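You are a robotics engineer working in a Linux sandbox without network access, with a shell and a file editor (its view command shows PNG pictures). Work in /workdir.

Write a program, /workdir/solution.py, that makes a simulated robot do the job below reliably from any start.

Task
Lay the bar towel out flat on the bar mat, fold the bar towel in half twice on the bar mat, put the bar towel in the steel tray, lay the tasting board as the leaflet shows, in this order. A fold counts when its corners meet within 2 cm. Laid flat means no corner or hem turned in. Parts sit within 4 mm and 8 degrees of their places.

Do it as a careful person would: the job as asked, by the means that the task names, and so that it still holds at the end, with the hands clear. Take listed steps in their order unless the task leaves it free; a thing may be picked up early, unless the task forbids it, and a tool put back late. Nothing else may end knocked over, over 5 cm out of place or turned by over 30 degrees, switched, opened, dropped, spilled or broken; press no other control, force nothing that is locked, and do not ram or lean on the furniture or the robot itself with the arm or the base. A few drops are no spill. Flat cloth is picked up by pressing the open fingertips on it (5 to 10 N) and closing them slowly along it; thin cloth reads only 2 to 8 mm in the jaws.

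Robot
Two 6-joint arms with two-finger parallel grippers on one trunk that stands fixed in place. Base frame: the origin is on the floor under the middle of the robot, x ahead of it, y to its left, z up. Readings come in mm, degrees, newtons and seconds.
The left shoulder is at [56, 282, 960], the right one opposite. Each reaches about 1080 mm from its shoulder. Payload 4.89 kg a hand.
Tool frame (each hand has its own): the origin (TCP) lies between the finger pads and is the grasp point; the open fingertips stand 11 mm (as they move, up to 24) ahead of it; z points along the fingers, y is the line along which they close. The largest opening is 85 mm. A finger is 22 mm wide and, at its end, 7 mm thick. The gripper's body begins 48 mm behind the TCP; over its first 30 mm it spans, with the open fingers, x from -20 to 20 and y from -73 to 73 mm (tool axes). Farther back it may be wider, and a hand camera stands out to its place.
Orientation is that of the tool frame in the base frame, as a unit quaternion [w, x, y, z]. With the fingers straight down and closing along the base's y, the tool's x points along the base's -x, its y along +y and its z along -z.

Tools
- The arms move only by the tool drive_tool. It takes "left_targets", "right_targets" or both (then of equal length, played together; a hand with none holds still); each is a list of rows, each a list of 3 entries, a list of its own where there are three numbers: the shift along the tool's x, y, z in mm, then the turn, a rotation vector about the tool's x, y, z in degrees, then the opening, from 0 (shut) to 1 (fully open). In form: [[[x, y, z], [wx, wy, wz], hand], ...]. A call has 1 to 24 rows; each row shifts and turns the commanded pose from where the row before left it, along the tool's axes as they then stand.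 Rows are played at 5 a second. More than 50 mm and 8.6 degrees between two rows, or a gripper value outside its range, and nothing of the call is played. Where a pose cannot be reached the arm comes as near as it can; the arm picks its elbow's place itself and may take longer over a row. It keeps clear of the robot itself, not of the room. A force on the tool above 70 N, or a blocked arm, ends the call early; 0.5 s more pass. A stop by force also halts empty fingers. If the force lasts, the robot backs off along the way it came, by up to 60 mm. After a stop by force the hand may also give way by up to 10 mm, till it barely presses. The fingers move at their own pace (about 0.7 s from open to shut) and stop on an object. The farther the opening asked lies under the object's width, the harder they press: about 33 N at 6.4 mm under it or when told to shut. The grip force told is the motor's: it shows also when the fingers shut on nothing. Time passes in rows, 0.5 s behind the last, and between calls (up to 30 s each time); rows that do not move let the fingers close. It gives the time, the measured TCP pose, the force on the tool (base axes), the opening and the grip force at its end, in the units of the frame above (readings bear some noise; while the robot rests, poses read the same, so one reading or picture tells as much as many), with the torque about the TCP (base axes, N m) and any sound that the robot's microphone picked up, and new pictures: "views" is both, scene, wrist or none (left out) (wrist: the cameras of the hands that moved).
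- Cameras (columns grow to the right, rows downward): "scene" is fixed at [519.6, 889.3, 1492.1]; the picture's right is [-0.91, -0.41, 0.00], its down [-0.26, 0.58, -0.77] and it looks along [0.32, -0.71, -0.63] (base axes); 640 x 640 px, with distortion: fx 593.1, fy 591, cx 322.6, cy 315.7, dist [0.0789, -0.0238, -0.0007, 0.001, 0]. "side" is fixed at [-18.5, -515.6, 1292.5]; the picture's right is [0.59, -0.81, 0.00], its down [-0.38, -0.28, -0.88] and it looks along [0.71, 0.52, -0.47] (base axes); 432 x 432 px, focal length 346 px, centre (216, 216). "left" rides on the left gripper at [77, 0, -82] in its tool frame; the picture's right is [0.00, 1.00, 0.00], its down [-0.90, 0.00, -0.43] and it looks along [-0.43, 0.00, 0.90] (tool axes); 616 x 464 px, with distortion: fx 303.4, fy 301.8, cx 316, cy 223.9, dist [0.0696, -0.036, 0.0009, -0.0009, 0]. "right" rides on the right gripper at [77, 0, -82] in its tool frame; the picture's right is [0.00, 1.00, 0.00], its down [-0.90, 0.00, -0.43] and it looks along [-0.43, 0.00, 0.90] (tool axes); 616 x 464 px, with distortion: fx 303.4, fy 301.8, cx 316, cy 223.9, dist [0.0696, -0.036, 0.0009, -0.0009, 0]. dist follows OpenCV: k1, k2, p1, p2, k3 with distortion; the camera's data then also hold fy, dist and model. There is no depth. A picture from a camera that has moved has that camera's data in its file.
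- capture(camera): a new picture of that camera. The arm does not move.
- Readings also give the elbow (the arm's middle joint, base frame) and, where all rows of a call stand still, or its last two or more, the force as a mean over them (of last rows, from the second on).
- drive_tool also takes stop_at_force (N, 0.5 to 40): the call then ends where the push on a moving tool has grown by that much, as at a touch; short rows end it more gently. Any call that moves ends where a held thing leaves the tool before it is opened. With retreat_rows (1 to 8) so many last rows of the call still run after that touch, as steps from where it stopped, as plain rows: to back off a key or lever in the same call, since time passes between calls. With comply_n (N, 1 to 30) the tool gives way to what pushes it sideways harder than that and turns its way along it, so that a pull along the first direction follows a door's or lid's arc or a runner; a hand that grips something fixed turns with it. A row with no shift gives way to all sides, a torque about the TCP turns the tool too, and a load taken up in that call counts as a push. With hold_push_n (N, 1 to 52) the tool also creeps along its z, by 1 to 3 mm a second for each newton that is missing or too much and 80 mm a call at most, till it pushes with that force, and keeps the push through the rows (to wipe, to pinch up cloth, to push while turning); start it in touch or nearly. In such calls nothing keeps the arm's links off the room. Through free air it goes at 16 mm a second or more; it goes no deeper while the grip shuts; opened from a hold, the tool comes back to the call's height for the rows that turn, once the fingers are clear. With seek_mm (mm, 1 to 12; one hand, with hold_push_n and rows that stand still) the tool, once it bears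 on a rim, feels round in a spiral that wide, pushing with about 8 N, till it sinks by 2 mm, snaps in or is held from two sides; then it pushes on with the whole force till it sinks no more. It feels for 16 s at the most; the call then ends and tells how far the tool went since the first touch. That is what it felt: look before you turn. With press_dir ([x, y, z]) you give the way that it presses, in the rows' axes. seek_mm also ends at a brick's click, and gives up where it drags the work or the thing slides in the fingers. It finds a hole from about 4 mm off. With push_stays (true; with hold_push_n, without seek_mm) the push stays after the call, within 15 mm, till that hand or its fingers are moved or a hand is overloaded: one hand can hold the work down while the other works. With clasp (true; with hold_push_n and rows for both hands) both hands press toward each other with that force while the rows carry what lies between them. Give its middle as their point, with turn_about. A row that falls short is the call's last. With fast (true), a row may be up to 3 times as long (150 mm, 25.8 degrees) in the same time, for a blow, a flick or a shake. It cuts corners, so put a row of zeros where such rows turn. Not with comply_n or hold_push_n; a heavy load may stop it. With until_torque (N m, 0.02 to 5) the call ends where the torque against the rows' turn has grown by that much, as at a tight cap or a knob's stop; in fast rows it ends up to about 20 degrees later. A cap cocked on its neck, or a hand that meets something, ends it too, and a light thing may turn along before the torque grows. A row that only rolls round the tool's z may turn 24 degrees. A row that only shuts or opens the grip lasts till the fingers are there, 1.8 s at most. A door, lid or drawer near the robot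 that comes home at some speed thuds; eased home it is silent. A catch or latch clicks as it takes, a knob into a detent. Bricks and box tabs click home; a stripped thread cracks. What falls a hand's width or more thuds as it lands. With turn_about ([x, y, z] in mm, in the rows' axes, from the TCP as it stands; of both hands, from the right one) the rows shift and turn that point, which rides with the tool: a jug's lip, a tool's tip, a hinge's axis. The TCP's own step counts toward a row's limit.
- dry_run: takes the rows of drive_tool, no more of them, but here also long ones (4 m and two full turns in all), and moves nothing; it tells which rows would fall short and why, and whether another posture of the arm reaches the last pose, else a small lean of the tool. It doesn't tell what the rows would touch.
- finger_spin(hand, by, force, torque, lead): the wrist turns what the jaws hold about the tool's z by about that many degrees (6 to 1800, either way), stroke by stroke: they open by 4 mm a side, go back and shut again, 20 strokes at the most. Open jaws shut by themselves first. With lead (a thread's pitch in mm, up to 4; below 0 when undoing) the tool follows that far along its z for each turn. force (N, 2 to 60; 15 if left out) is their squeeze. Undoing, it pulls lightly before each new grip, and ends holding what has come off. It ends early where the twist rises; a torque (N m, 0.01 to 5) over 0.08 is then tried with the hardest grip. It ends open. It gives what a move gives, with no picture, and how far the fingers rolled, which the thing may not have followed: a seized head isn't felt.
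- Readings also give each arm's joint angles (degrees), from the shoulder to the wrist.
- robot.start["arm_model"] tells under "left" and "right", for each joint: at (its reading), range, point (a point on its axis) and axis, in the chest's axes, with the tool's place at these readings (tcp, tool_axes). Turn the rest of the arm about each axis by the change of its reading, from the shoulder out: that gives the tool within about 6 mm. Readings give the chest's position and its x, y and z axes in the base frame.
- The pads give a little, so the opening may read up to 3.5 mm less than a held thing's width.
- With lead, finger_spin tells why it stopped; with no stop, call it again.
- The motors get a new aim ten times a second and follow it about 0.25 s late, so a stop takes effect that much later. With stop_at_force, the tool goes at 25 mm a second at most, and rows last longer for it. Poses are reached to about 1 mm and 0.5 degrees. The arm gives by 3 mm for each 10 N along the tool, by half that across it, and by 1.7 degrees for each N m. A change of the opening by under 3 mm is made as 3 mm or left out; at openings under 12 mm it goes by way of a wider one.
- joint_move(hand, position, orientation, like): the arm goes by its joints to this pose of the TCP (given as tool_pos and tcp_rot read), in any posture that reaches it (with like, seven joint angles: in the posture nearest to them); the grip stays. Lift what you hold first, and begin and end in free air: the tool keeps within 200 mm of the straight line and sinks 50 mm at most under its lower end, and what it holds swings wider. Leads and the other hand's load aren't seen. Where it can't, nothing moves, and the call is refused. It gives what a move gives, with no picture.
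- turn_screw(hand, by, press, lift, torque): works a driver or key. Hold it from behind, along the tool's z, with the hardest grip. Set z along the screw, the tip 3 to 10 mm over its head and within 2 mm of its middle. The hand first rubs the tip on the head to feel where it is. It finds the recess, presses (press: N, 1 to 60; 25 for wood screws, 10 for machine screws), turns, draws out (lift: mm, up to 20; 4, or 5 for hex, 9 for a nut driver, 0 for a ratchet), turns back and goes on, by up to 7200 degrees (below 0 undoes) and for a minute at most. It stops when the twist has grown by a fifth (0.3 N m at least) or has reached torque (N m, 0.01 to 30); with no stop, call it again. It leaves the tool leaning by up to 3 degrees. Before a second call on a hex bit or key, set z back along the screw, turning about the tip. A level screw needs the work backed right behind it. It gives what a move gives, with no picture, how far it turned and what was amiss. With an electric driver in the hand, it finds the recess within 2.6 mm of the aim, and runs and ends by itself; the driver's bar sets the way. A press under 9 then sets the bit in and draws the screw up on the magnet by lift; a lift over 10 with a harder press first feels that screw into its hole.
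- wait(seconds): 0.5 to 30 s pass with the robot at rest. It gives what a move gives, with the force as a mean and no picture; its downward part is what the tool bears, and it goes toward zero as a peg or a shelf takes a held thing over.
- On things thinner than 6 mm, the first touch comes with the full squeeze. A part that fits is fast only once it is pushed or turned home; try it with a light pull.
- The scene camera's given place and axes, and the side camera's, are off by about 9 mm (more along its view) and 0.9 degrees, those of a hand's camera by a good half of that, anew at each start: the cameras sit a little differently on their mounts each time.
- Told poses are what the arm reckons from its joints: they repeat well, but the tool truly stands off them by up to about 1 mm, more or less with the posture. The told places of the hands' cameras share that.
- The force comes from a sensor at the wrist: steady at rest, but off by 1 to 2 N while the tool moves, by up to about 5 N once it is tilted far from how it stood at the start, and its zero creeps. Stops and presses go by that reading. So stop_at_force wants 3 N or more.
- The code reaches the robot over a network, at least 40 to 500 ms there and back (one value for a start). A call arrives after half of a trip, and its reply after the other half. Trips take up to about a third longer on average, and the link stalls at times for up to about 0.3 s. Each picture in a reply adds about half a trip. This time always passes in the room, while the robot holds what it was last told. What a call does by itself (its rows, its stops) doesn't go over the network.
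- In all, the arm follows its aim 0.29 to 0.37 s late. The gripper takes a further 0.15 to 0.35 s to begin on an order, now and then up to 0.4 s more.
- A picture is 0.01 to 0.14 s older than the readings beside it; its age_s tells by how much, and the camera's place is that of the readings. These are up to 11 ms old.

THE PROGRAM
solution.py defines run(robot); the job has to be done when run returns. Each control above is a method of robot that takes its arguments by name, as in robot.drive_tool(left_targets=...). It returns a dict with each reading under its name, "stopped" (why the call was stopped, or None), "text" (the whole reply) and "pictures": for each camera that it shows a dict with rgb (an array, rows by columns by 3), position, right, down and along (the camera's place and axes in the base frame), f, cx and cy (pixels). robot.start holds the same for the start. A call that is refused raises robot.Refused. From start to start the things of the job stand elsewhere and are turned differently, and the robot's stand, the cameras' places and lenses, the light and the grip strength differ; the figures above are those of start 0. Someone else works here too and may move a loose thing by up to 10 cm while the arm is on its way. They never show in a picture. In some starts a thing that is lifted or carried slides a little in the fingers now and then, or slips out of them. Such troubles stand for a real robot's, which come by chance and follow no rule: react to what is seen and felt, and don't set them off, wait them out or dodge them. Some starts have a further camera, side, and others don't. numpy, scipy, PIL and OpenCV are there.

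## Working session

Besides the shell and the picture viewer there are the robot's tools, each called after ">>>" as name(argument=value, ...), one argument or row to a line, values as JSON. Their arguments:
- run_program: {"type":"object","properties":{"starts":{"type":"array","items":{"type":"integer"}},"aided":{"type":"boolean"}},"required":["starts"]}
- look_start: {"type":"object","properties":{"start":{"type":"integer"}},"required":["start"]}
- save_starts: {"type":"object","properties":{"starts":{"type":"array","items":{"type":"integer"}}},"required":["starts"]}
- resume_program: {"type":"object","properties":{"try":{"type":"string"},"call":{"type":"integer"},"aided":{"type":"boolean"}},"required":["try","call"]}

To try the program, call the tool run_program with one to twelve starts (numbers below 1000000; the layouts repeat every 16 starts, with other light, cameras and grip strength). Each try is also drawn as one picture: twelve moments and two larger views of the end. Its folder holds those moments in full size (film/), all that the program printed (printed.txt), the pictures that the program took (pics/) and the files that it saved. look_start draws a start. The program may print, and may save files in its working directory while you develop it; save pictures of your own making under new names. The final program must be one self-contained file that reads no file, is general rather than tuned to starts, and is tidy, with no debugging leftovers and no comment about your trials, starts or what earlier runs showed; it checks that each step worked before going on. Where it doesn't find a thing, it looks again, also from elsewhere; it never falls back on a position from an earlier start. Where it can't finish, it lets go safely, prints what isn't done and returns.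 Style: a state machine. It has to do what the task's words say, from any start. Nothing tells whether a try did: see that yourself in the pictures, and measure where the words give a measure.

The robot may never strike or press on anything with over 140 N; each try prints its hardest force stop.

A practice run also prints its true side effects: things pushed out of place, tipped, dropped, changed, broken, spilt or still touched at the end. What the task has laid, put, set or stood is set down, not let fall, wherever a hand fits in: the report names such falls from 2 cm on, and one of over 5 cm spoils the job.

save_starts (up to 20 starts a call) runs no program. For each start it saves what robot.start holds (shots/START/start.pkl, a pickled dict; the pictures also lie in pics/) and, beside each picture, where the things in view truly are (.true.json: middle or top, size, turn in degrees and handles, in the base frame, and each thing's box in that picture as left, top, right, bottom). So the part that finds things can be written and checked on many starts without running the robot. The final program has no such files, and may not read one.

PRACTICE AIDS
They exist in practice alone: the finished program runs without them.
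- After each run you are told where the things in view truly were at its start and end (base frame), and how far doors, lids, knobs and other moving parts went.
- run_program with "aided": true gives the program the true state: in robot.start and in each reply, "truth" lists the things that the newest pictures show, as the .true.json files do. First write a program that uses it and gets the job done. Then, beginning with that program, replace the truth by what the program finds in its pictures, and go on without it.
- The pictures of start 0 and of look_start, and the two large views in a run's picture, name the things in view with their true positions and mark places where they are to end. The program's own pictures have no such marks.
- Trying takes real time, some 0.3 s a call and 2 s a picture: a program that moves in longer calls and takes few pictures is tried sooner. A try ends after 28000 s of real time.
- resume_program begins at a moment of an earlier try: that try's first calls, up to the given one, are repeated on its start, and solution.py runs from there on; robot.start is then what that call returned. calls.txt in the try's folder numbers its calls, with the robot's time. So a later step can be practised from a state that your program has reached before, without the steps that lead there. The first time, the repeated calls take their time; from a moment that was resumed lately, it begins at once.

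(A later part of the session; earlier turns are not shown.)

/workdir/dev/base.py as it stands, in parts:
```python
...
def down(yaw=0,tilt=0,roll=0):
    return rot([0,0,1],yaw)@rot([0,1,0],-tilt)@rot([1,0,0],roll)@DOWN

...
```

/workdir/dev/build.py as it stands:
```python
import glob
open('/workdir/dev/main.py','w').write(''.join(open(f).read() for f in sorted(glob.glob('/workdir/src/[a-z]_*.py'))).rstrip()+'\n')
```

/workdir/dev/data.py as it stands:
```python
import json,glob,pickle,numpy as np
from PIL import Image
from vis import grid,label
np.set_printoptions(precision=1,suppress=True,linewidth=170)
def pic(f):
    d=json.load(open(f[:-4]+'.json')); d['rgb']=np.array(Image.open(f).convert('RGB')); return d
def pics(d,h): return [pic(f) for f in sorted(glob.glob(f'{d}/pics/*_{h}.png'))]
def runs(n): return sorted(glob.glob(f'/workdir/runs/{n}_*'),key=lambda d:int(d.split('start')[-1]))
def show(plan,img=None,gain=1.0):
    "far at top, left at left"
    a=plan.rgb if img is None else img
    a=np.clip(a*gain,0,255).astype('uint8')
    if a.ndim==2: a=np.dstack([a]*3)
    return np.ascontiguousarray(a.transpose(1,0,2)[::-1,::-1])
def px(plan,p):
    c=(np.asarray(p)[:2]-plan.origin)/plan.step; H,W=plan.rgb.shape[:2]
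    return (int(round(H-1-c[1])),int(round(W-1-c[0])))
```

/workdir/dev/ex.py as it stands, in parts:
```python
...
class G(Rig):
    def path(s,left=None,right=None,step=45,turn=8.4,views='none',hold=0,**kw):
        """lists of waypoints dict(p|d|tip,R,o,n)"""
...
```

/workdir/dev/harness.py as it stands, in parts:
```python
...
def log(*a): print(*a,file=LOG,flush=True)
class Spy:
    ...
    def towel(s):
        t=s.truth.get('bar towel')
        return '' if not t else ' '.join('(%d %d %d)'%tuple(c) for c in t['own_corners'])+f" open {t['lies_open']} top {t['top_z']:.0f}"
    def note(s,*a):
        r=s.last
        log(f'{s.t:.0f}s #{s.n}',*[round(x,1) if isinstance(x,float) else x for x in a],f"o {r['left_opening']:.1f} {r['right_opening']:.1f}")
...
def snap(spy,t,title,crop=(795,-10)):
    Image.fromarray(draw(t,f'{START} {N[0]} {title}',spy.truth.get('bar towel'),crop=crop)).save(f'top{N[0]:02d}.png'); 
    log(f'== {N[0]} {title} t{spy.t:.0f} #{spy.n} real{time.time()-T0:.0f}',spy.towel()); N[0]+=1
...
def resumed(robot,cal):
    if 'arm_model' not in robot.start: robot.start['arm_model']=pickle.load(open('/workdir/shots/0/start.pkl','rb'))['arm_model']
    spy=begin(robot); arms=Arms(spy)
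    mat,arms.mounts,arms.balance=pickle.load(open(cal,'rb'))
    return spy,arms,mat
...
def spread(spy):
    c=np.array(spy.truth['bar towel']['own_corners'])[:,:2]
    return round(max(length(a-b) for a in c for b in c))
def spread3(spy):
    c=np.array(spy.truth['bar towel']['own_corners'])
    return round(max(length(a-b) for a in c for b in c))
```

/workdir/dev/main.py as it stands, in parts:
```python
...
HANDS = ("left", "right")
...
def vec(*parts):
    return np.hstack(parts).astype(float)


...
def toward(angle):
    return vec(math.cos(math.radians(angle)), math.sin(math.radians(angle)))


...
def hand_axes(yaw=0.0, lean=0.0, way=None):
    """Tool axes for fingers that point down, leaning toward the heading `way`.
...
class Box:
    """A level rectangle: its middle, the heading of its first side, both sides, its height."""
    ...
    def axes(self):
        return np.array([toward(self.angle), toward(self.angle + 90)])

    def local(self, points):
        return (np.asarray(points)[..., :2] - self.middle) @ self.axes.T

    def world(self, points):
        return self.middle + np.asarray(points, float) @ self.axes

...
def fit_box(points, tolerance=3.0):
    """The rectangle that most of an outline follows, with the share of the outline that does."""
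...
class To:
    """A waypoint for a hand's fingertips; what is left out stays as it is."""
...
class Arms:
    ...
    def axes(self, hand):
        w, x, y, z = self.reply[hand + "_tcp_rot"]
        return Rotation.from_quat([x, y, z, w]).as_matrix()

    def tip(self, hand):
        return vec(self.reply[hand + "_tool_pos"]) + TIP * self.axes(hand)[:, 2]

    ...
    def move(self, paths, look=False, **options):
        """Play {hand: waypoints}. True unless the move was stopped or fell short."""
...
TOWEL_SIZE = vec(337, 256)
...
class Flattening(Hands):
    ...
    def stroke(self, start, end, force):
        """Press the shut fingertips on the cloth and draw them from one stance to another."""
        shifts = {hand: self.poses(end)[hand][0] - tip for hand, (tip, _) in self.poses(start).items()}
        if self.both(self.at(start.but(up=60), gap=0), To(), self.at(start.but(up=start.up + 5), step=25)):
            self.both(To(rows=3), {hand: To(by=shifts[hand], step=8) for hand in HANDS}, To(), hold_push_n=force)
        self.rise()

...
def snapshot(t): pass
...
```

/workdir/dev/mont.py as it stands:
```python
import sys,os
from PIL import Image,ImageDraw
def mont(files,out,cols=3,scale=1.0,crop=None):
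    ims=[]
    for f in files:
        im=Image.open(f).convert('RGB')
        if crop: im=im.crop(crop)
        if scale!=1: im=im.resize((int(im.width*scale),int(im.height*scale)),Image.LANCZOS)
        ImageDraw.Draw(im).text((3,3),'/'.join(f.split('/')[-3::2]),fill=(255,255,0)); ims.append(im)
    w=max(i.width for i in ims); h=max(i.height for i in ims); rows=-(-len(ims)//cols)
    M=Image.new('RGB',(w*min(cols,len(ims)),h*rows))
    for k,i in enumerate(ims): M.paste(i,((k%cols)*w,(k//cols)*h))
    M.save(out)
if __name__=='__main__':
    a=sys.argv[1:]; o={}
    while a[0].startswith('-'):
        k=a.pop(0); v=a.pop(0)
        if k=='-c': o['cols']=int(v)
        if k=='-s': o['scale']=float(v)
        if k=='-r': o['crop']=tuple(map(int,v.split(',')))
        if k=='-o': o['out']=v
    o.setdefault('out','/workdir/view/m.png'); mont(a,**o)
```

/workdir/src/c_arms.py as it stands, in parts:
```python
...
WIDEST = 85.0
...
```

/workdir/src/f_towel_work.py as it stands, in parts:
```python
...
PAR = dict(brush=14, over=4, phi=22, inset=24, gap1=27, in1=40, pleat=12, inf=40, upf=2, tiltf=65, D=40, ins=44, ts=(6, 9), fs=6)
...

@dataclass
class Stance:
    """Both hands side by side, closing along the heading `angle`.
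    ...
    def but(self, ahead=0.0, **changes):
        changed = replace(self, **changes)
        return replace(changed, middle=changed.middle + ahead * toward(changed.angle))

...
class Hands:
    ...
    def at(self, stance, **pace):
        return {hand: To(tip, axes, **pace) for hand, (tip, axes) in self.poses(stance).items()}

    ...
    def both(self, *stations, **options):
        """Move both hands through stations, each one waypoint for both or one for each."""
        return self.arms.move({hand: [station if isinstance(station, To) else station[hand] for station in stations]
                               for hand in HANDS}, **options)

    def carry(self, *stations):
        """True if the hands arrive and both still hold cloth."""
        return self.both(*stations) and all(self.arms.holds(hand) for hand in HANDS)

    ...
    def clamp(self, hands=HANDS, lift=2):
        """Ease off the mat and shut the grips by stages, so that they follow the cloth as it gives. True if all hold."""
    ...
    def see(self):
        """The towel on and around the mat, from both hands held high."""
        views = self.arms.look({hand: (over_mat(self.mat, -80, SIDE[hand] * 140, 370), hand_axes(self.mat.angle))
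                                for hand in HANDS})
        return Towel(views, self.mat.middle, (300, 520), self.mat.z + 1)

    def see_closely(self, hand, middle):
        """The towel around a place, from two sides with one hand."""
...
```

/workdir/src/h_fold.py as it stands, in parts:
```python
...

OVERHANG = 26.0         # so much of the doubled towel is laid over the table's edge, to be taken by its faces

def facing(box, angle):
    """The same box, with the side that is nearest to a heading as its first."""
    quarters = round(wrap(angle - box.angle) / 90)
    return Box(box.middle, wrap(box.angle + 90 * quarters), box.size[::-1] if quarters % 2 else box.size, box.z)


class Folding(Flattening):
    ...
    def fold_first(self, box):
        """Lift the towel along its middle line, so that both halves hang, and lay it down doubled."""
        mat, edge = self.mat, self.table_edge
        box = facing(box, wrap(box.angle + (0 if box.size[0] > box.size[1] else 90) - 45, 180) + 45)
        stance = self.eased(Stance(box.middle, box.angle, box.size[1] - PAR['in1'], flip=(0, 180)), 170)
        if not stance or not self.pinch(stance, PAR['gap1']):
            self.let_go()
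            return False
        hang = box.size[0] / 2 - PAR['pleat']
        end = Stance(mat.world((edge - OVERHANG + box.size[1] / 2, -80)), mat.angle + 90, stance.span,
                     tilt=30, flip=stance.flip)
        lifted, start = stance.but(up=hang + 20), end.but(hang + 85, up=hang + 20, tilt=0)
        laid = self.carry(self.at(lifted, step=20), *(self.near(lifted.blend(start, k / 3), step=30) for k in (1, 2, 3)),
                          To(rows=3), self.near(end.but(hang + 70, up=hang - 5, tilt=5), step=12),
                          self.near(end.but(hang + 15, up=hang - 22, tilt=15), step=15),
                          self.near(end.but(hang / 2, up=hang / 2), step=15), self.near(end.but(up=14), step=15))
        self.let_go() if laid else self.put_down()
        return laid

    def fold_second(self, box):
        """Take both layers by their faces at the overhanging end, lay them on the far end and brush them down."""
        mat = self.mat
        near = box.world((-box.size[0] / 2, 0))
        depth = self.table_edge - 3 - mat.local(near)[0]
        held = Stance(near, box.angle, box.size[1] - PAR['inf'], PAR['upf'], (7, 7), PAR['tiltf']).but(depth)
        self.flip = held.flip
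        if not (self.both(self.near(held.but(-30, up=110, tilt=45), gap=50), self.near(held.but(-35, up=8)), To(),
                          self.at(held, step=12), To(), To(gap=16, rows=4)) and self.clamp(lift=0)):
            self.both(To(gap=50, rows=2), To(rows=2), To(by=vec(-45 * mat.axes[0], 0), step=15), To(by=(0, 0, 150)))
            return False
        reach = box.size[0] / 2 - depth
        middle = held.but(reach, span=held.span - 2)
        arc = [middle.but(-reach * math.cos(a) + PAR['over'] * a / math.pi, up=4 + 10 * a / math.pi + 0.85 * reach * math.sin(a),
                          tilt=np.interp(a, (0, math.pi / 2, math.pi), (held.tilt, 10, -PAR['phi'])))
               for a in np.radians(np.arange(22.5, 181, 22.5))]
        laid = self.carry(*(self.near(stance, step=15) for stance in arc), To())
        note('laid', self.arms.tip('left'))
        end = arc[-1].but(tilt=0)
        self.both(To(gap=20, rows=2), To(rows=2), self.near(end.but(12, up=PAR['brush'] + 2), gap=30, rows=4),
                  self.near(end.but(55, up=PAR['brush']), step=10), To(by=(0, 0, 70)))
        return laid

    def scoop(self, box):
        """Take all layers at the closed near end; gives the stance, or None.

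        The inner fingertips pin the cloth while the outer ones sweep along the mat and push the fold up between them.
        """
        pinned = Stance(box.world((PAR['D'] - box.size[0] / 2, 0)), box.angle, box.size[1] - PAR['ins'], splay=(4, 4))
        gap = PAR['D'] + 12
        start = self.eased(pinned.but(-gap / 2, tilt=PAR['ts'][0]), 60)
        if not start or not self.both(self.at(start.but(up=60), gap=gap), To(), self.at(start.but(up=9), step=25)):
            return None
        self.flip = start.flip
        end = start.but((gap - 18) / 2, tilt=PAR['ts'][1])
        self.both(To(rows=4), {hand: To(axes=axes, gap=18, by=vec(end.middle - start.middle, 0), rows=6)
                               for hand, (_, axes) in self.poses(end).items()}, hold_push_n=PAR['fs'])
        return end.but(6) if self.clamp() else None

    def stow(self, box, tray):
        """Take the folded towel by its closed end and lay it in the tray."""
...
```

View /workdir/view/m.png

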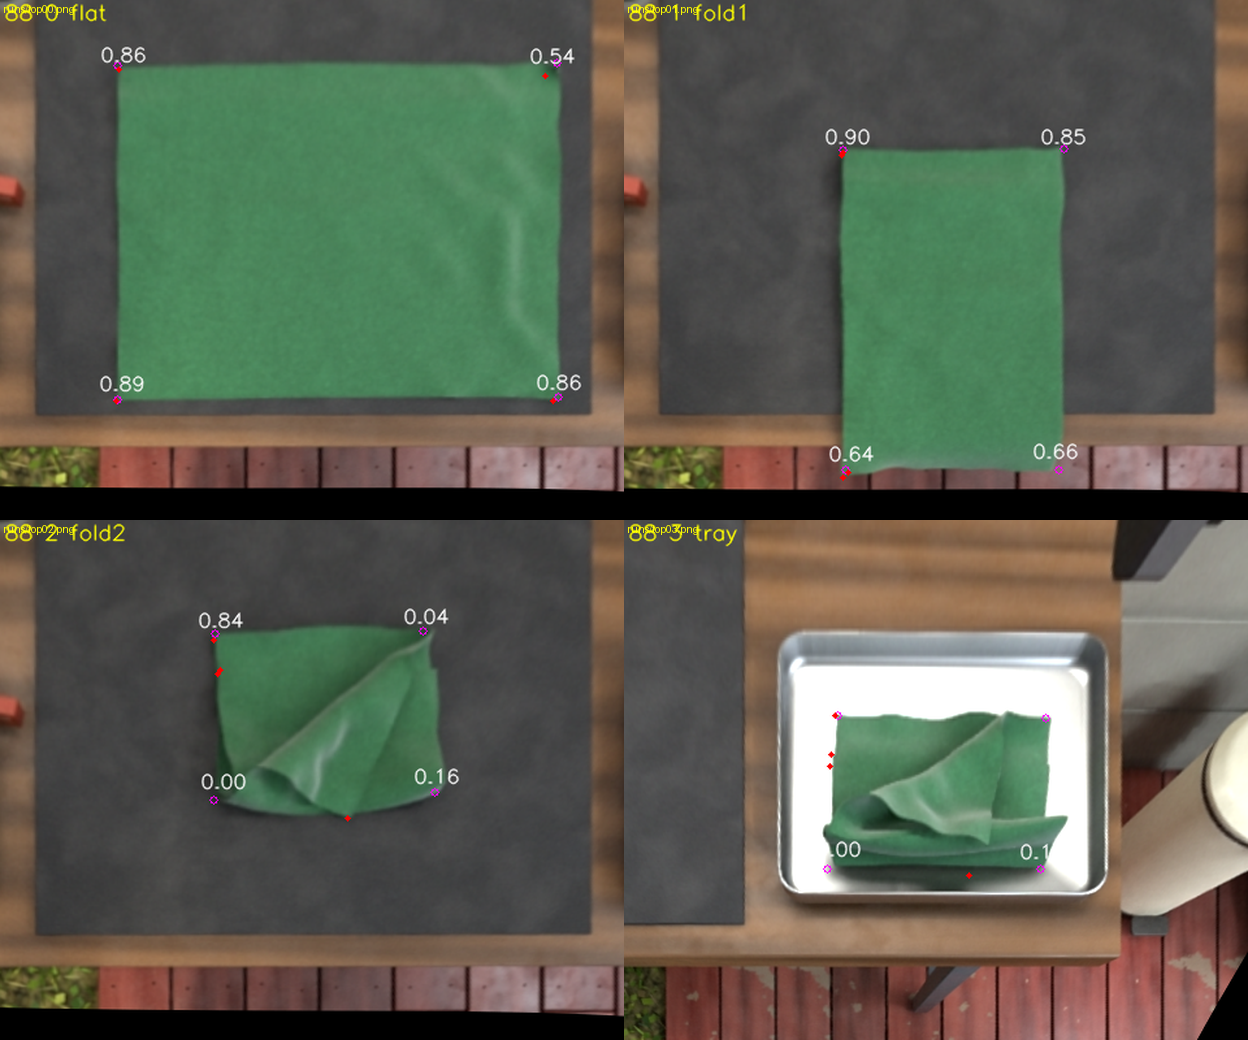

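```bash
cd /workdir; python3 - <<'E'
p='src/h_fold.py'; s=open(p).read()
a=s.index("    def fold_second"); b=s.index("    def scoop")
s=s[:a]+'''    def take_faces(self, held):
        """Bring the lower fingers up under the overhanging end and shut the grips on it. True if both hold."""
        self.flip, gap = held.flip, 60
        below = toward(180 + held.tilt) * gap / 2
        ready = held.but(-below[0], up=held.up - below[1])
        low = ready.but(-PAR['adv'] - 3, up=ready.up - 30)
        if (self.both(self.near(low.but(-30, up=110, tilt=45), gap=gap), self.near(low.but(-28)), To(), self.at(low, step=12),
                      self.at(low.but(-2, up=ready.up), step=10), self.at(ready, step=8), To())
                and self.both(self.at(held.but(-below[0] * 14 / gap, up=held.up - below[1] * 14 / gap), gap=14, rows=6), To(),
                              self.at(held, gap=7))
                and self.clamp(lift=0)):
            return True
        self.both(To(gap=gap, by=(0, 0, 20), rows=3), To(rows=2), To(by=vec(-45 * self.mat.axes[0], 0), step=15), To(by=(0, 0, 150)))
        return False

    def fold_second(self, box):
        """Take both layers by their faces at the overhanging end, lay them on the far end and brush them down."""
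        mat = self.mat
        box = Box(box.world((box.size[0] / 2 - TOWEL_SIZE[1] / 2, 0)), box.angle, vec(TOWEL_SIZE[1], box.size[1]))
        near = box.world((-box.size[0] / 2, 0))
        depth = self.table_edge + PAR['adv'] - mat.local(near)[0]
        note('depth', depth)
        held = Stance(near, box.angle, box.size[1] - PAR['inf'], PAR['upf'], (7, 7), PAR['tiltf']).but(depth)
        if not self.take_faces(held):
            return False
        reach = box.size[0] / 2 - depth
        middle = held.but(reach, span=held.span - 2)
        arc = [middle.but(-reach * math.cos(a) + PAR['over'] * a / math.pi, up=8 + PAR['upl'] * a / math.pi + 0.85 * reach * math.sin(a),
                          tilt=np.interp(a, (0, math.pi / 2, math.pi), (held.tilt, 10, -PAR['phi'])))
               for a in np.radians(np.arange(22.5, 181, 22.5))]
        laid = self.carry(*(self.near(stance, step=15) for stance in arc), To())
        note('laid', self.arms.tip('left'))
        snapshot(None)
        end = arc[-1].but(tilt=0)
        self.both(To(gap=20, rows=2), To(rows=2), self.near(end.but(12, up=PAR['brush'] + 2), gap=30, rows=4),
                  self.near(end.but(55, up=PAR['brush']), step=10), To(by=(0, 0, 70)))
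        return laid

'''+s[b:]
s=s.replace("OVERHANG = 26.0 ","OVERHANG = 13.0 ")
open(p,'w').write(s)
E
sed -i 's/^PAR = .*/PAR = dict(brush=16, over=0, phi=22, inset=24, gap1=27, in1=40, pleat=12, inf=40, upf=7, adv=6, upl=6, tiltf=68, D=40, ins=44, ts=(6, 9), fs=6)/' src/f_towel_work.py
python3 dev/build.py
cat > solution.py <<'E'
import sys
sys.path.insert(0,'/workdir/dev')
from harness import *
def run(robot):
    spy,arms,mat=resumed(robot,'/workdir/runs/031_start88/cal.pkl')
    w=Folding(arms,mat); w.table_edge=-210.
    def peek(t):
        for h in HANDS: Image.fromarray(spy.capture(camera=h)['pictures'][h]['rgb']).save(f'peek{spy.n}{h}.png')
        log('peek',spy.towel())
    main.snapshot=peek
    def sn(title,tray=False):
        t=w.see() if not tray else w.see_closely('right',vec(725,-375))
        snap(spy,t,title,crop=(735,-10) if not tray else (725,-375))
        if not t.found: return
        box,share=fit_box(t.outline); box=facing(box,0)
        log(box.middle,round(box.angle,1),box.size,round(share,2),np.ptp(box.local(t.outline),axis=0),'SPREAD',spread(spy),spread3(spy)); return box
    box=sn('flat')
    log(w.fold_first(box)); box=sn('fold1')
    log(w.fold_second(box)); box=sn('fold2')
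    log(w.stow(box,Box(vec(725,-375),0,vec(184,234),744)))
    arms.move({'left':To(vec(600,100,1000),hand_axes())}); sn('tray',True)
E
```

```text
(no output)
```

>>> resume_program(
  try="031_start88",
  call=70,
  aided=true,
)

```text
start 88: the program ran to its end; ended at 325 s after 27 calls; force stops 0; side effects: none; picture: runs/034_start88/film.png
truly, at the start (base frame, mm): bar towel middle [945.0, -341.0, 761.0], its own corners [[885.0, -362.0, 741.0], [950.0, -431.0, 759.0], [985.0, -422.0, 744.0], [872.0, -274.0, 741.0]], 20% lying open; bar mat top [800.0, -10.0, 744.0], turned -90.0 degrees; towel tray top [725.0, -375.0, 744.0], turned -90.0 degrees; yellow taster glass middle [902.0, 334.0, 776.0], turned -111.0 degrees; yellow name block middle [793.0, 395.0, 756.0], turned -84.0 degrees; red taster glass middle [935.0, 518.0, 776.0], turned -68.0 degrees; red name block middle [787.0, 236.0, 756.0], turned -101.0 degrees; black taster glass middle [944.0, 226.0, 776.0], turned -124.0 degrees; black name block middle [898.0, 432.0, 756.0], turned -110.0 degrees; blue taster glass middle [967.0, 418.0, 776.0], turned -104.0 degrees; blue name block middle [838.0, 288.0, 756.0], turned -87.0 degrees; tasting board middle [705.0, 370.0, 755.0], turned -90.0 degrees; steel tray middle [725.0, -375.0, 751.0], turned -90.0 degrees
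truly, at the end (base frame, mm): bar towel middle [746.0, -402.0, 757.0], its own corners [[831.0, -297.0, 749.0], [613.0, -303.0, 754.0], [755.0, -368.0, 745.0], [831.0, -469.0, 741.0]], 50% lying open; bar mat top [800.0, -10.0, 744.0], turned -90.0 degrees; towel tray top [723.0, -376.0, 744.0], turned -91.0 degrees; yellow taster glass middle [902.0, 334.0, 776.0], turned -111.0 degrees; yellow name block middle [793.0, 395.0, 756.0], turned -84.0 degrees; red taster glass middle [935.0, 518.0, 776.0], turned -68.0 degrees; red name block middle [787.0, 236.0, 756.0], turned -101.0 degrees; black taster glass middle [944.0, 226.0, 776.0], turned -124.0 degrees; black name block middle [898.0, 432.0, 756.0], turned -110.0 degrees; blue taster glass middle [967.0, 418.0, 776.0], turned -104.0 degrees; blue name block middle [838.0, 288.0, 756.0], turned -87.0 degrees; steel tray middle [723.0, -376.0, 751.0], turned -91.0 degrees; tasting board middle [705.0, 370.0, 755.0], turned -90.0 degrees
```

```bash
cd /workdir; d=$(ls -d runs/*/ | tail -1); cat $d/log.txt $d/spy.txt | cut -c1-200; python3 dev/mont.py -c 3 -s 1 $d/top0[0-5].png $d/peek*
```

```text
== 0 flat t229 #1 real6 (882 139 745) (627 141 745) (627 -195 751) (877 -189 757) open 1.0 top 757
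[758. -29.] 0.1 [257. 338.] 0.99 [260. 340.] SPREAD 420 420
242s #4 grip 27.9 10.3 o 2.5 2.5
244s #5 grip 27.6 27.6 o 2.5 2.5
True
== 1 fold1 t260 #9 real57 (831 62 748) (579 63 737) (579 59 729) (830 63 745) open 0.5 top 756
[706. -21.] 0.1 [253. 169.] 1.0 [256. 171.] SPREAD 252 253
260s #9 depth 19.3 o 85.1 84.8
273s #13 grip 27.5 22.3 o 2.8 0.0
False
== 2 fold2 t280 #15 real87 (831 62 748) (579 62 736) (578 58 732) (830 63 745) open 0.5 top 756
[706. -21.] 0.2 [253. 169.] 1.0 [256. 170.] SPREAD 253 254
294s #18 grip 10.2 13.7 o 2.0 2.8
296s #19 grip 27.4 27.3 o 2.0 2.5
False
== 3 tray t325 #27 real218 (831 -297 749) (613 -303 754) (755 -368 745) (831 -469 741) open 0.5 top 786
[ 740. -389.] -0.2 [205. 189.] 0.43 [259. 225.] SPREAD 274 274
1 228.6 drive_tool l [ 720.  129. 1138.] o85.1 g0 f[-0.  0. -1.] r [ 720. -151. 1139.] o85.1 g0 f[-0.  0. -0.] 
2 232.2 drive_tool l [644. -28. 774.] o26.9 g0 f[-0. -1.  0.] r [864. -27. 774.] o27.7 g0 f[-1.  0.  0.] 
3 235.1 drive_tool l [645. -28. 771.] o14.8 g2 f[-2.  1.  6.] r [865. -27. 770.] o14.3 g2 f[-1.  2.  6.] 
4 242.2 drive_tool l [645. -28. 771.] o2.5 g28 f[-0.  0.  3.] r [866. -27. 771.] o2.5 g10 f[-0.  1.  4.] 
5 244.5 drive_tool l [645. -28. 771.] o2.5 g28 f[-1.  0.  3.] r [865. -28. 771.] o2.5 g28 f[-0.  1. -0.] 
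6 250.1 drive_tool l [596. 116. 914.] o2.5 g27 f[-0.  0.  0.] r [812. 116. 914.] o2.5 g28 f[-1.  0.  0.] 
7 254.5 drive_tool l [ 594. -103.  778.] o2.5 g28 f[-2.  1. -0.] r [ 815. -103.  777.] o2.5 g28 f[-0.  0. -0.] 
8 257.5 drive_tool l [ 592. -120.  882.] o22.4 g0 f[-1.  0. -0.] r [ 817. -121.  881.] o22.4 g0 f[-0.  0. -0.] 
9 260.2 drive_tool l [ 720.  128. 1138.] o85.1 g0 f[-0. -0. -0.] r [ 720. -151. 1138.] o84.8 g0 f[ 0.  0. -0.] 
10 266.2 drive_tool l [574.  47. 787.] o59.6 g0 f[-1. -1. -1.] r [573. -89. 787.] o59.1 g0 f[-0.  0.  0.] 
11 267.6 drive_tool l [585.  47. 788.] o59.6 g0 f[-2. -1. -0.] r [584. -90. 787.] o59.1 g0 f[-0.  0.  1.] 
12 269.9 drive_tool l [574.  45. 760.] o6.7 g0 f[-1.  0.  0.] r [574. -88. 760.] o6.4 g0 f[0. 0. 1.] 
13 272.8 drive_tool l [574.  45. 760.] o2.8 g28 f[-1.  0.  0.] r [574. -88. 760.] o0.0 g22 f[0. 0. 1.] 
14 275.9 drive_tool l [528.  44. 930.] o59.9 g0 f[-2. -0. -1.] r [529. -89. 930.] o60.5 g0 f[0. 1. 1.] 
15 279.6 drive_tool l [ 720.  129. 1139.] o83.7 g0 f[-1. -0.  0.] r [ 719. -151. 1138.] o85.1 g0 f[-0.  0. -0.] 
16 283.8 drive_tool l [591.  43. 776.] o52.4 g0 f[-0. -0.  1.] r [591. -86. 777.] o52.1 g0 f[-0.  0.  0.] 
17 286.5 drive_tool l [607.  42. 769.] o17.1 g0 f[-4. -1.  8.] r [608. -84. 768.] o18.5 g1 f[-3.  0.  6.] 
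18 294.1 drive_tool l [607.  42. 770.] o2.0 g10 f[-2. -0.  4.] r [607. -84. 769.] o2.8 g14 f[-3.  1.  3.] 
19 296.4 drive_tool l [608.  43. 771.] o2.0 g27 f[-1. -2.  1.] r [608. -84. 770.] o2.5 g27 f[-2.  1.  0.] 
20 303.2 drive_tool l [ 756. -143. 1036.] o2.0 g28 f[-0. -0.  0.] r [ 757. -272. 1036.] o2.5 g28 f[-1.  1. -0.] 
21 308.8 drive_tool l [ 725. -306.  870.] o1.7 g28 f[ 1. -1.  0.] r [ 726. -437.  871.] o2.0 g28 f[-1.  1. -0.] 
22 311.9 drive_tool l [ 632. -308.  788.] o1.7 g28 f[-7.  0. 22.] r [ 633. -438.  786.] o2.0 g28 f[-10.   0.  27.] 
23 314.7 drive_tool l [ 620. -306.  774.] o34.4 g0 f[ 1.  0. -0.] r [ 621. -437.  775.] o33.6 g0 f[-0.  0.  0.] 
24 317.1 drive_tool l [ 620. -307.  873.] o34.4 g0 f[ 0.  0. -0.] r [ 622. -438.  875.] o33.6 g0 f[-1.  1. -0.] 
25 320.4 drive_tool l [ 601.  101. 1024.] o34.4 g0 f[-0. -1. -0.] r [ 622. -438.  875.] o33.6 g0 f[-1.  0. -0.] 
26 323.5 drive_tool l [ 602.  101. 1023.] o34.4 g0 f[ 0. -1. -0.] r [ 589. -315.  997.] o85.1 g0 f[-0.  0. -0.] 
27 325.1 drive_tool l [ 602.  100. 1023.] o34.4 g0 f[ 0. -0. -0.] r [ 590. -435.  997.] o85.1 g0 f[-1.  1. -0.] 
Traceback (most recent call last):
  File "/workdir/dev/mont.py", line 22, in <module>
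    o.setdefault('out','/workdir/view/m.png'); mont(a,**o)
                                               ~~~~^^^^^^^
  File "/workdir/dev/mont.py", line 6, in mont
    im=Image.open(f).convert('RGB')
       ~~~~~~~~~~^^^
    fp = builtins.open(filename, "rb")
FileNotFoundError: [Errno 2] No such file or directory: 'runs/034_start88//peek*'
```

View /workdir/view/m.png

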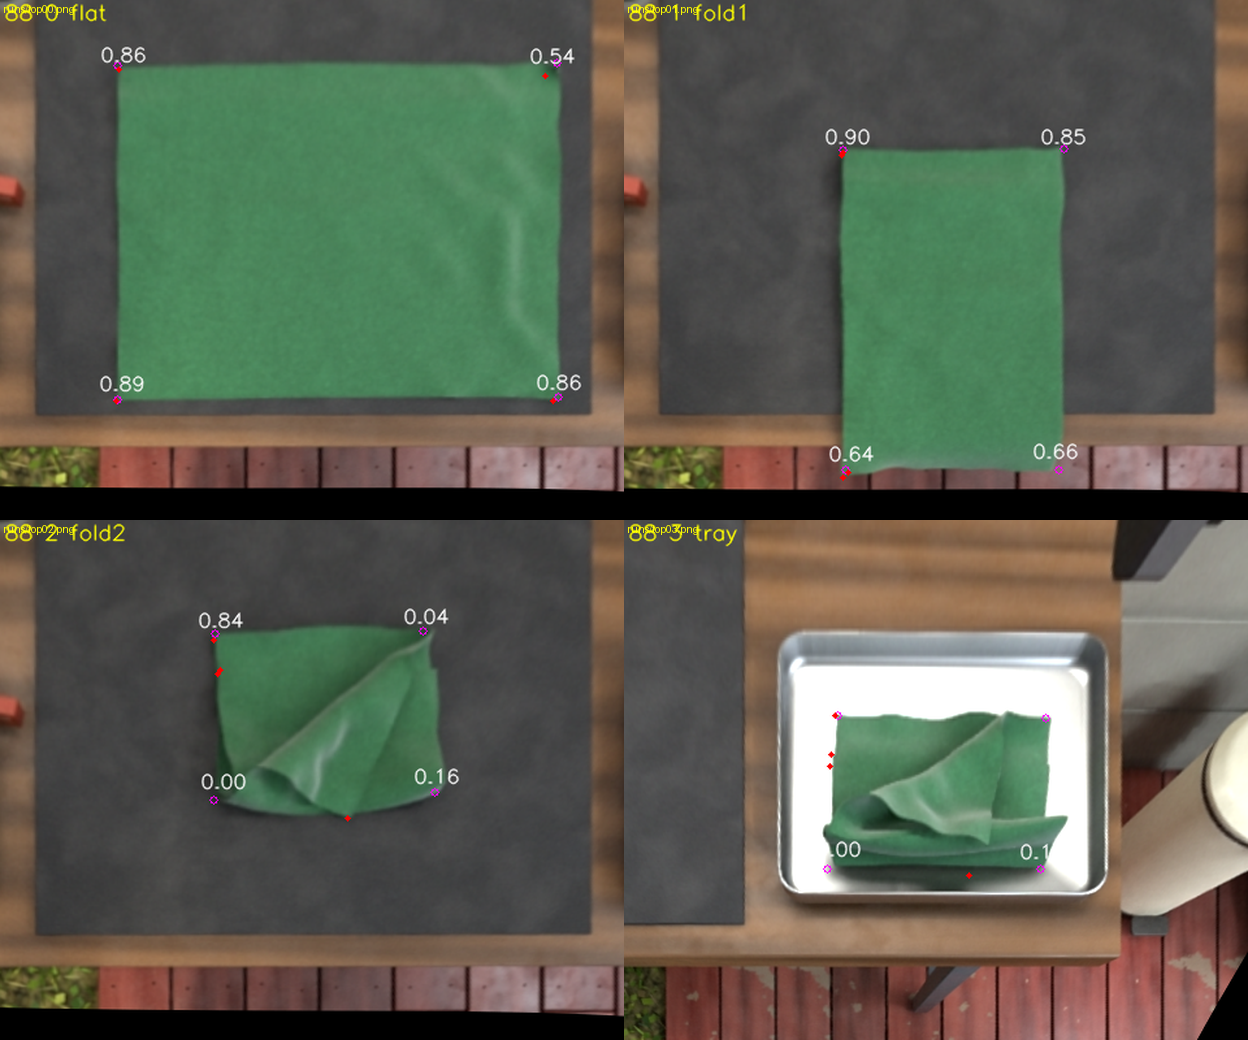

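```bash
cd /workdir; python3 - <<'E'
p='src/h_fold.py'; s=open(p).read()
a=s.index("    def take_faces"); b=s.index("    def fold_second")
s=s[:a]+'''    def take_faces(self, held):
        """Bring the lower fingers up under the overhanging end and shut the grips on it. True if both hold."""
        def lower_tip(ahead, up, gap, **pace):
            forward, upward = toward(held.tilt - 90), toward(held.tilt)
            shift = vec(ahead, up) + upward * gap / 2 + forward * tip_retreat(gap)
            return self.at(held.but(shift[0], up=held.up + shift[1]), gap=gap, **pace)

        self.flip, face = held.flip, -PAR['adv'] - 2
        self.both(lower_tip(-50, 110, 64), lower_tip(face - 35, -42, 64), To(), lower_tip(face, -42, 64, step=12), To())
        snapshot(None)
        self.both(lower_tip(face, -26, 64, step=8), lower_tip(face - PAR['ret'], 0, 64, step=8), To())
        snapshot(None)
        self.both(lower_tip(0, 0, 64, step=6), To())
        snapshot(None)
        self.both(lower_tip(0, 0, 40, rows=3), lower_tip(0, 0, 14, rows=3), To(), lower_tip(0, 0, 7))
        ok = self.clamp(lift=0)
        snapshot(None)
        if ok:
            return True
        self.both(To(gap=50, by=(0, 0, 20), rows=3), To(rows=2), To(by=vec(-45 * self.mat.axes[0], 0), step=15), To(by=(0, 0, 150)))
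        return False

'''+s[b:]
s=s.replace("edge - OVERHANG +","edge - PAR['oh'] +")
open(p,'w').write(s)
p='src/c_arms.py'; s=open(p).read()
s=s.replace('''@dataclass
class To:''','''def tip_retreat(gap):
    """How far the fingertips draw back as the grip opens."""
    return 13 * (gap / WIDEST) ** 2


@dataclass
class To:''')
open(p,'w').write(s)
E
sed -i 's/^PAR = .*/PAR = dict(brush=16, over=0, phi=22, inset=24, gap1=27, in1=40, pleat=12, inf=40, upf=5, adv=0, ret=5, oh=24, upl=6, tiltf=72, D=40, ins=44, ts=(6, 9), fs=6)/' src/f_towel_work.py
python3 dev/build.py
cat > solution.py <<'E'
import sys
sys.path.insert(0,'/workdir/dev')
from harness import *
def run(robot):
    spy,arms,mat=resumed(robot,'/workdir/runs/031_start88/cal.pkl')
    w=Folding(arms,mat); w.table_edge=-210.
    def peek(t):
        ims=[]
        for h in HANDS:
            im=Image.fromarray(np.clip(spy.capture(camera=h)['pictures'][h]['rgb']*1.3,0,255).astype(np.uint8)).crop((116,160,516,460))
            ims.append(np.array(im.rotate(90 if h=='left' else -90,expand=True)))
        Image.fromarray(np.hstack(ims)).save(f'peek{spy.n:03d}.png')
        log('peek',spy.towel())
    main.snapshot=peek
    def sn(title,tray=False):
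        t=w.see() if not tray else w.see_closely('right',vec(725,-375))
        snap(spy,t,title,crop=(735,-10) if not tray else (725,-375))
        if not t.found: return
        box,share=fit_box(t.outline); box=facing(box,0)
        log(box.middle,round(box.angle,1),box.size,round(share,2),np.ptp(box.local(t.outline),axis=0),'SPREAD',spread(spy),spread3(spy)); return box
    box=sn('flat')
    log(w.fold_first(box)); box=sn('fold1')
    log(w.fold_second(box)); box=sn('fold2')
    if spread(spy)>40: return
    log(w.stow(box,Box(vec(725,-375),0,vec(184,234),744)))
    arms.move({'left':To(vec(600,100,1000),hand_axes())}); sn('tray',True)
E
cat > dev/see.sh <<'E'
cd /workdir; d=$(ls -d runs/*/ | tail -1); cat $d/log.txt | cut -c1-200; [ -n "$1" ] && cat $d/spy.txt | cut -c1-160; python3 dev/mont.py -c 3 -s 1 $(ls $d/peek* $d/top0[1-9].png 2>/dev/null); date
E
```

```text
(no output)
```

>>> resume_program(
  try="031_start88",
  call=70,
  aided=true,
)

```text
start 88: the program ran to its end; ended at 328 s after 41 calls; force stops 0; side effects: none; picture: runs/035_start88/film.png
truly, at the start (base frame, mm): bar towel middle [945.0, -341.0, 761.0], its own corners [[885.0, -362.0, 741.0], [950.0, -431.0, 759.0], [985.0, -422.0, 744.0], [872.0, -274.0, 741.0]], 20% lying open; bar mat top [800.0, -10.0, 744.0], turned -90.0 degrees; towel tray top [725.0, -375.0, 744.0], turned -90.0 degrees; yellow taster glass middle [902.0, 334.0, 776.0], turned -111.0 degrees; yellow name block middle [793.0, 395.0, 756.0], turned -84.0 degrees; red taster glass middle [935.0, 518.0, 776.0], turned -68.0 degrees; red name block middle [787.0, 236.0, 756.0], turned -101.0 degrees; black taster glass middle [944.0, 226.0, 776.0], turned -124.0 degrees; black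 name block middle [898.0, 432.0, 756.0], turned -110.0 degrees; blue taster glass middle [967.0, 418.0, 776.0], turned -104.0 degrees; blue name block middle [838.0, 288.0, 756.0], turned -87.0 degrees; tasting board middle [705.0, 370.0, 755.0], turned -90.0 degrees; steel tray middle [725.0, -375.0, 751.0], turned -90.0 degrees
truly, at the end (base frame, mm): bar towel middle [724.0, -364.0, 751.0], its own corners [[755.0, -288.0, 745.0], [791.0, -288.0, 748.0], [766.0, -275.0, 754.0], [731.0, -286.0, 745.0]], 27% lying open; bar mat top [800.0, -10.0, 744.0], turned -90.0 degrees; towel tray top [725.0, -375.0, 744.0], turned -90.0 degrees; yellow taster glass middle [902.0, 334.0, 776.0], turned -111.0 degrees; yellow name block middle [793.0, 395.0, 756.0], turned -84.0 degrees; red taster glass middle [935.0, 518.0, 776.0], turned -68.0 degrees; red name block middle [787.0, 236.0, 756.0], turned -101.0 degrees; black taster glass middle [944.0, 226.0, 776.0], turned -124.0 degrees; black name block middle [898.0, 432.0, 756.0], turned -110.0 degrees; blue taster glass middle [967.0, 418.0, 776.0], turned -104.0 degrees; blue name block middle [838.0, 288.0, 756.0], turned -87.0 degrees; steel tray middle [725.0, -375.0, 751.0], turned -90.0 degrees; tasting board middle [705.0, 370.0, 755.0], turned -90.0 degrees
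```

```bash
bash /workdir/dev/see.sh
```

```text
== 0 flat t229 #1 real9 (882 139 745) (627 141 745) (627 -195 751) (877 -189 757) open 1.0 top 757
[758. -29.] 0.1 [257. 338.] 0.99 [260. 340.] SPREAD 420 420
243s #4 grip 14.2 8.6 o 2.5 2.5
246s #5 grip 28.2 27.6 o 2.5 2.5
True
== 1 fold1 t261 #9 real108 (820 62 748) (569 63 734) (573 60 724) (819 62 745) open 0.49 top 756
[699. -21.] 0.3 [246. 169.] 0.98 [251. 171.] SPREAD 251 251
261s #9 depth 24.0 o 84.8 85.1
peek (820 62 748) (569 63 734) (573 60 724) (819 62 745) open 0.49 top 756
peek (820 62 748) (567 61 755) (565 58 754) (819 62 745) open 0.5 top 759
peek (820 62 748) (569 60 758) (571 59 755) (819 62 745) open 0.49 top 761
277s #20 grip 28.2 27.9 o 2.8 2.5
peek (820 62 748) (568 58 760) (569 56 758) (819 62 745) open 0.49 top 760
284s #24 laid [797.  43. 758.] o 2.8 2.5
peek (822 61 746) (805 59 778) (805 57 780) (820 62 745) open 0.25 top 780
True
== 2 fold2 t292 #28 real231 (822 62 746) (825 62 753) (821 60 760) (820 62 745) open 0.27 top 760
[762. -21.] 0.0 [131. 169.] 1.0 [133. 170.] SPREAD 5 15
301s #31 grip 26.2 26.1 o 10.9 13.7
303s #32 grip 24.4 25.9 o 10.4 13.7
305s #33 grip 25.1 25.7 o 10.1 13.7
True
== 3 tray t328 #41 real371 (755 -288 745) (791 -288 748) (766 -275 754) (731 -286 745) open 0.27 top 775
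[ 731. -367.] 7.2 [138. 164.] 0.71 [146. 168.] SPREAD 60 60
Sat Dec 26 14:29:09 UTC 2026
```

View /workdir/view/m.png

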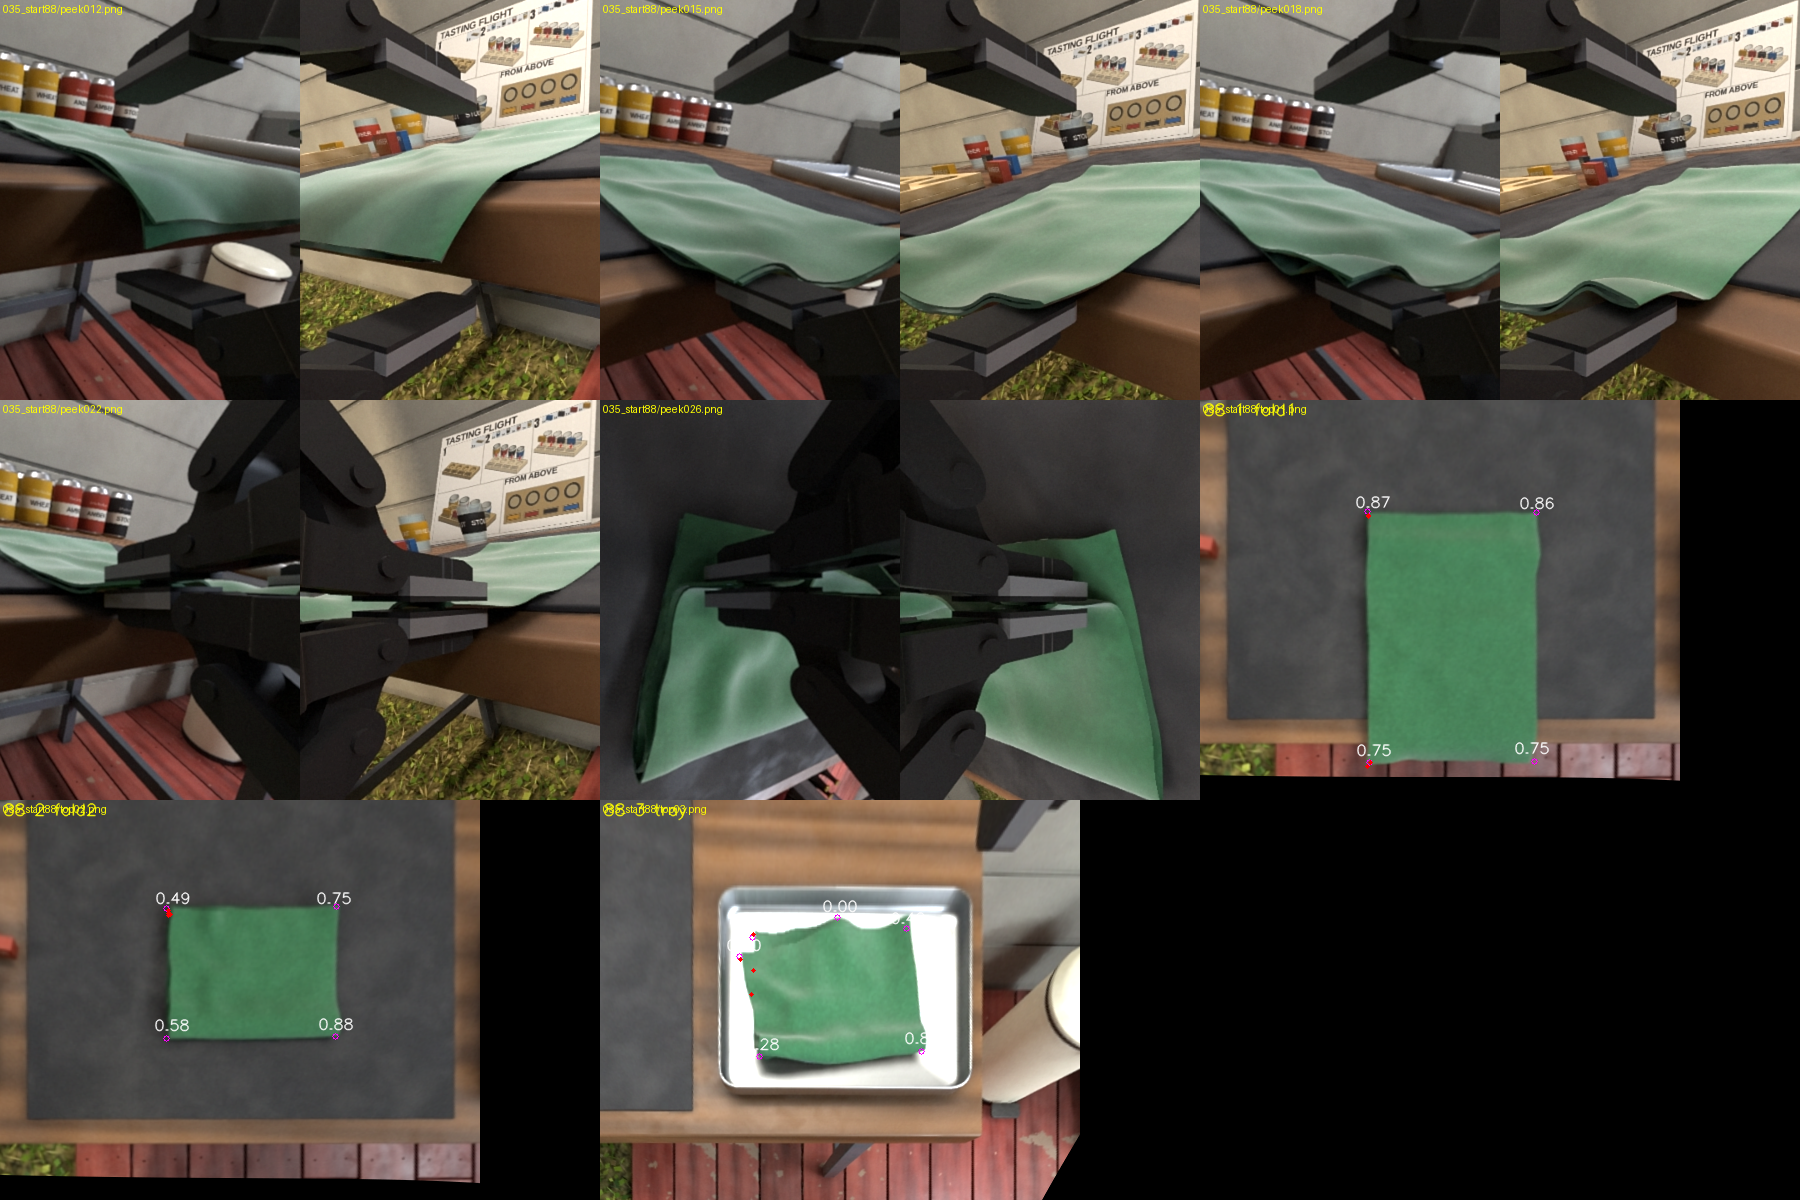

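```bash
cd /workdir; cat >> dev/harness.py <<'E'
def peeker(spy):
    def peek(t=None):
        ims=[]
        for h in HANDS:
            im=Image.fromarray(np.clip(spy.capture(camera=h)['pictures'][h]['rgb']*1.3,0,255).astype(np.uint8)).crop((116,160,516,460))
            ims.append(np.array(im.rotate(90 if h=='left' else -90,expand=True)))
        Image.fromarray(np.hstack(ims)).save(f'peek{spy.n:03d}.png')
        log('peek',spy.towel())
    return peek
def snapper(spy,w):
    def sn(title,tray=False):
        if tray: w.arms.move({'left':To(vec(600,100,1000),hand_axes())})
        t=w.see() if not tray else w.see_closely('right',vec(725,-375))
        snap(spy,t,title,crop=(735,-10) if not tray else (725,-375))
        if not t.found: return
        box,share=fit_box(t.outline); box=facing(box,0)
        log(box.middle,round(box.angle,1),box.size,round(share,2),np.ptp(box.local(t.outline),axis=0),'SPREAD',spread(spy),spread3(spy)); return box
    return sn
E
cat > solution.py <<'E'
import sys
sys.path.insert(0,'/workdir/dev')
from harness import *
def run(robot):
    spy,arms,mat=resumed(robot,'/workdir/runs/031_start88/cal.pkl')
    w=Folding(arms,mat); w.table_edge=-210.
    peek=main.snapshot=peeker(spy); sn=snapper(spy,w)
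    box=sn('fold2')
    for k in range(2):
        st=Stance(box.world((-box.size[0]/2+38,0)),box.angle,box.size[1]-50,up=14,splay=(4,4))
        w.stroke(st,st.but(-50),force=(3,8)[k])
        box=sn('dragged')
E
```

```text
(no output)
```

>>> resume_program(
  try="035_start88",
  call=98,
  aided=true,
)

```text
start 88: the program ran to its end; ended at 317 s after 9 calls; force stops 0; side effects: none; picture: runs/036_start88/film.png
truly, at the start (base frame, mm): bar towel middle [945.0, -341.0, 761.0], its own corners [[885.0, -362.0, 741.0], [950.0, -431.0, 759.0], [985.0, -422.0, 744.0], [872.0, -274.0, 741.0]], 20% lying open; bar mat top [800.0, -10.0, 744.0], turned -90.0 degrees; towel tray top [725.0, -375.0, 744.0], turned -90.0 degrees; yellow taster glass middle [902.0, 334.0, 776.0], turned -111.0 degrees; yellow name block middle [793.0, 395.0, 756.0], turned -84.0 degrees; red taster glass middle [935.0, 518.0, 776.0], turned -68.0 degrees; red name block middle [787.0, 236.0, 756.0], turned -101.0 degrees; black taster glass middle [944.0, 226.0, 776.0], turned -124.0 degrees; black name block middle [898.0, 432.0, 756.0], turned -110.0 degrees; blue taster glass middle [967.0, 418.0, 776.0], turned -104.0 degrees; blue name block middle [838.0, 288.0, 756.0], turned -87.0 degrees; tasting board middle [705.0, 370.0, 755.0], turned -90.0 degrees; steel tray middle [725.0, -375.0, 751.0], turned -90.0 degrees
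truly, at the end (base frame, mm): bar towel middle [727.0, -16.0, 748.0], its own corners [[794.0, 63.0, 747.0], [783.0, 62.0, 755.0], [771.0, 62.0, 760.0], [794.0, 65.0, 745.0]], 27% lying open; bar mat top [800.0, -10.0, 744.0], turned -90.0 degrees; towel tray top [725.0, -375.0, 744.0], turned -90.0 degrees; yellow taster glass middle [902.0, 334.0, 776.0], turned -111.0 degrees; yellow name block middle [793.0, 395.0, 756.0], turned -84.0 degrees; red taster glass middle [935.0, 518.0, 776.0], turned -68.0 degrees; red name block middle [787.0, 236.0, 756.0], turned -101.0 degrees; black taster glass middle [944.0, 226.0, 776.0], turned -124.0 degrees; black name block middle [898.0, 432.0, 756.0], turned -110.0 degrees; blue taster glass middle [967.0, 418.0, 776.0], turned -104.0 degrees; blue name block middle [838.0, 288.0, 756.0], turned -87.0 degrees
```

```bash
bash /workdir/dev/see.sh 1
```

```text
== 0 fold2 t293 #1 real215 (822 62 746) (825 62 753) (821 60 760) (820 62 745) open 0.27 top 760
[762. -21.] -0.1 [131. 168.] 1.0 [134. 171.] SPREAD 5 15
== 1 dragged t305 #5 real239 (822 61 746) (824 61 754) (816 61 760) (820 62 745) open 0.26 top 763
[761. -21.] -0.6 [130. 168.] 1.0 [134. 170.] SPREAD 8 16
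== 2 dragged t316 #9 real274 (794 63 747) (783 62 755) (771 62 760) (794 65 745) open 0.27 top 762
[730. -20.] 0.4 [132. 167.] 1.0 [134. 169.] SPREAD 23 28
1 293.1 drive_tool l [ 720.  129. 1137.] o84.8 g0 f[-0. -0.  0.] r [ 720. -151. 1137.] o85.1 g0 f[-1.  0. -0.] 
2 297.3 drive_tool l [735.  39. 787.] o0.0 g21 f[0. 0. 1.] r [735. -82. 787.] o0.0 g23 f[-1.  1. -0.] 
3 300.2 drive_tool l [684.  39. 776.] o0.0 g21 f[ 1. -0.  0.] r [686. -81. 772.] o0.0 g23 f[-0.  0. -0.] 
4 301.8 drive_tool l [685.  39. 877.] o0.0 g22 f[ 0.  0. -0.] r [685. -82. 872.] o0.0 g23 f[-1.  0. -1.] 
5 304.9 drive_tool l [ 720.  128. 1139.] o85.1 g0 f[ 0. -0. -0.] r [ 720. -151. 1138.] o85.1 g0 f[-0.  0. -1.] 
6 308.9 drive_tool l [735.  41. 787.] o0.0 g22 f[ 1. -0.  1.] r [733. -81. 787.] o0.0 g21 f[-0.  1.  0.] 
7 311.9 drive_tool l [688.  41. 772.] o0.0 g22 f[ 6. -2.  8.] r [686. -80. 771.] o0.0 g21 f[6. 1. 7.] 
8 313.4 drive_tool l [686.  40. 868.] o0.0 g22 f[-0. -0. -0.] r [684. -80. 866.] o0.0 g21 f[-0.  0. -0.] 
9 316.5 drive_tool l [ 720.  130. 1138.] o85.1 g0 f[-0. -0.  0.] r [ 720. -152. 1138.] o85.1 g0 f[-0.  1. -0.] 
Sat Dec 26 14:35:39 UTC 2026
```

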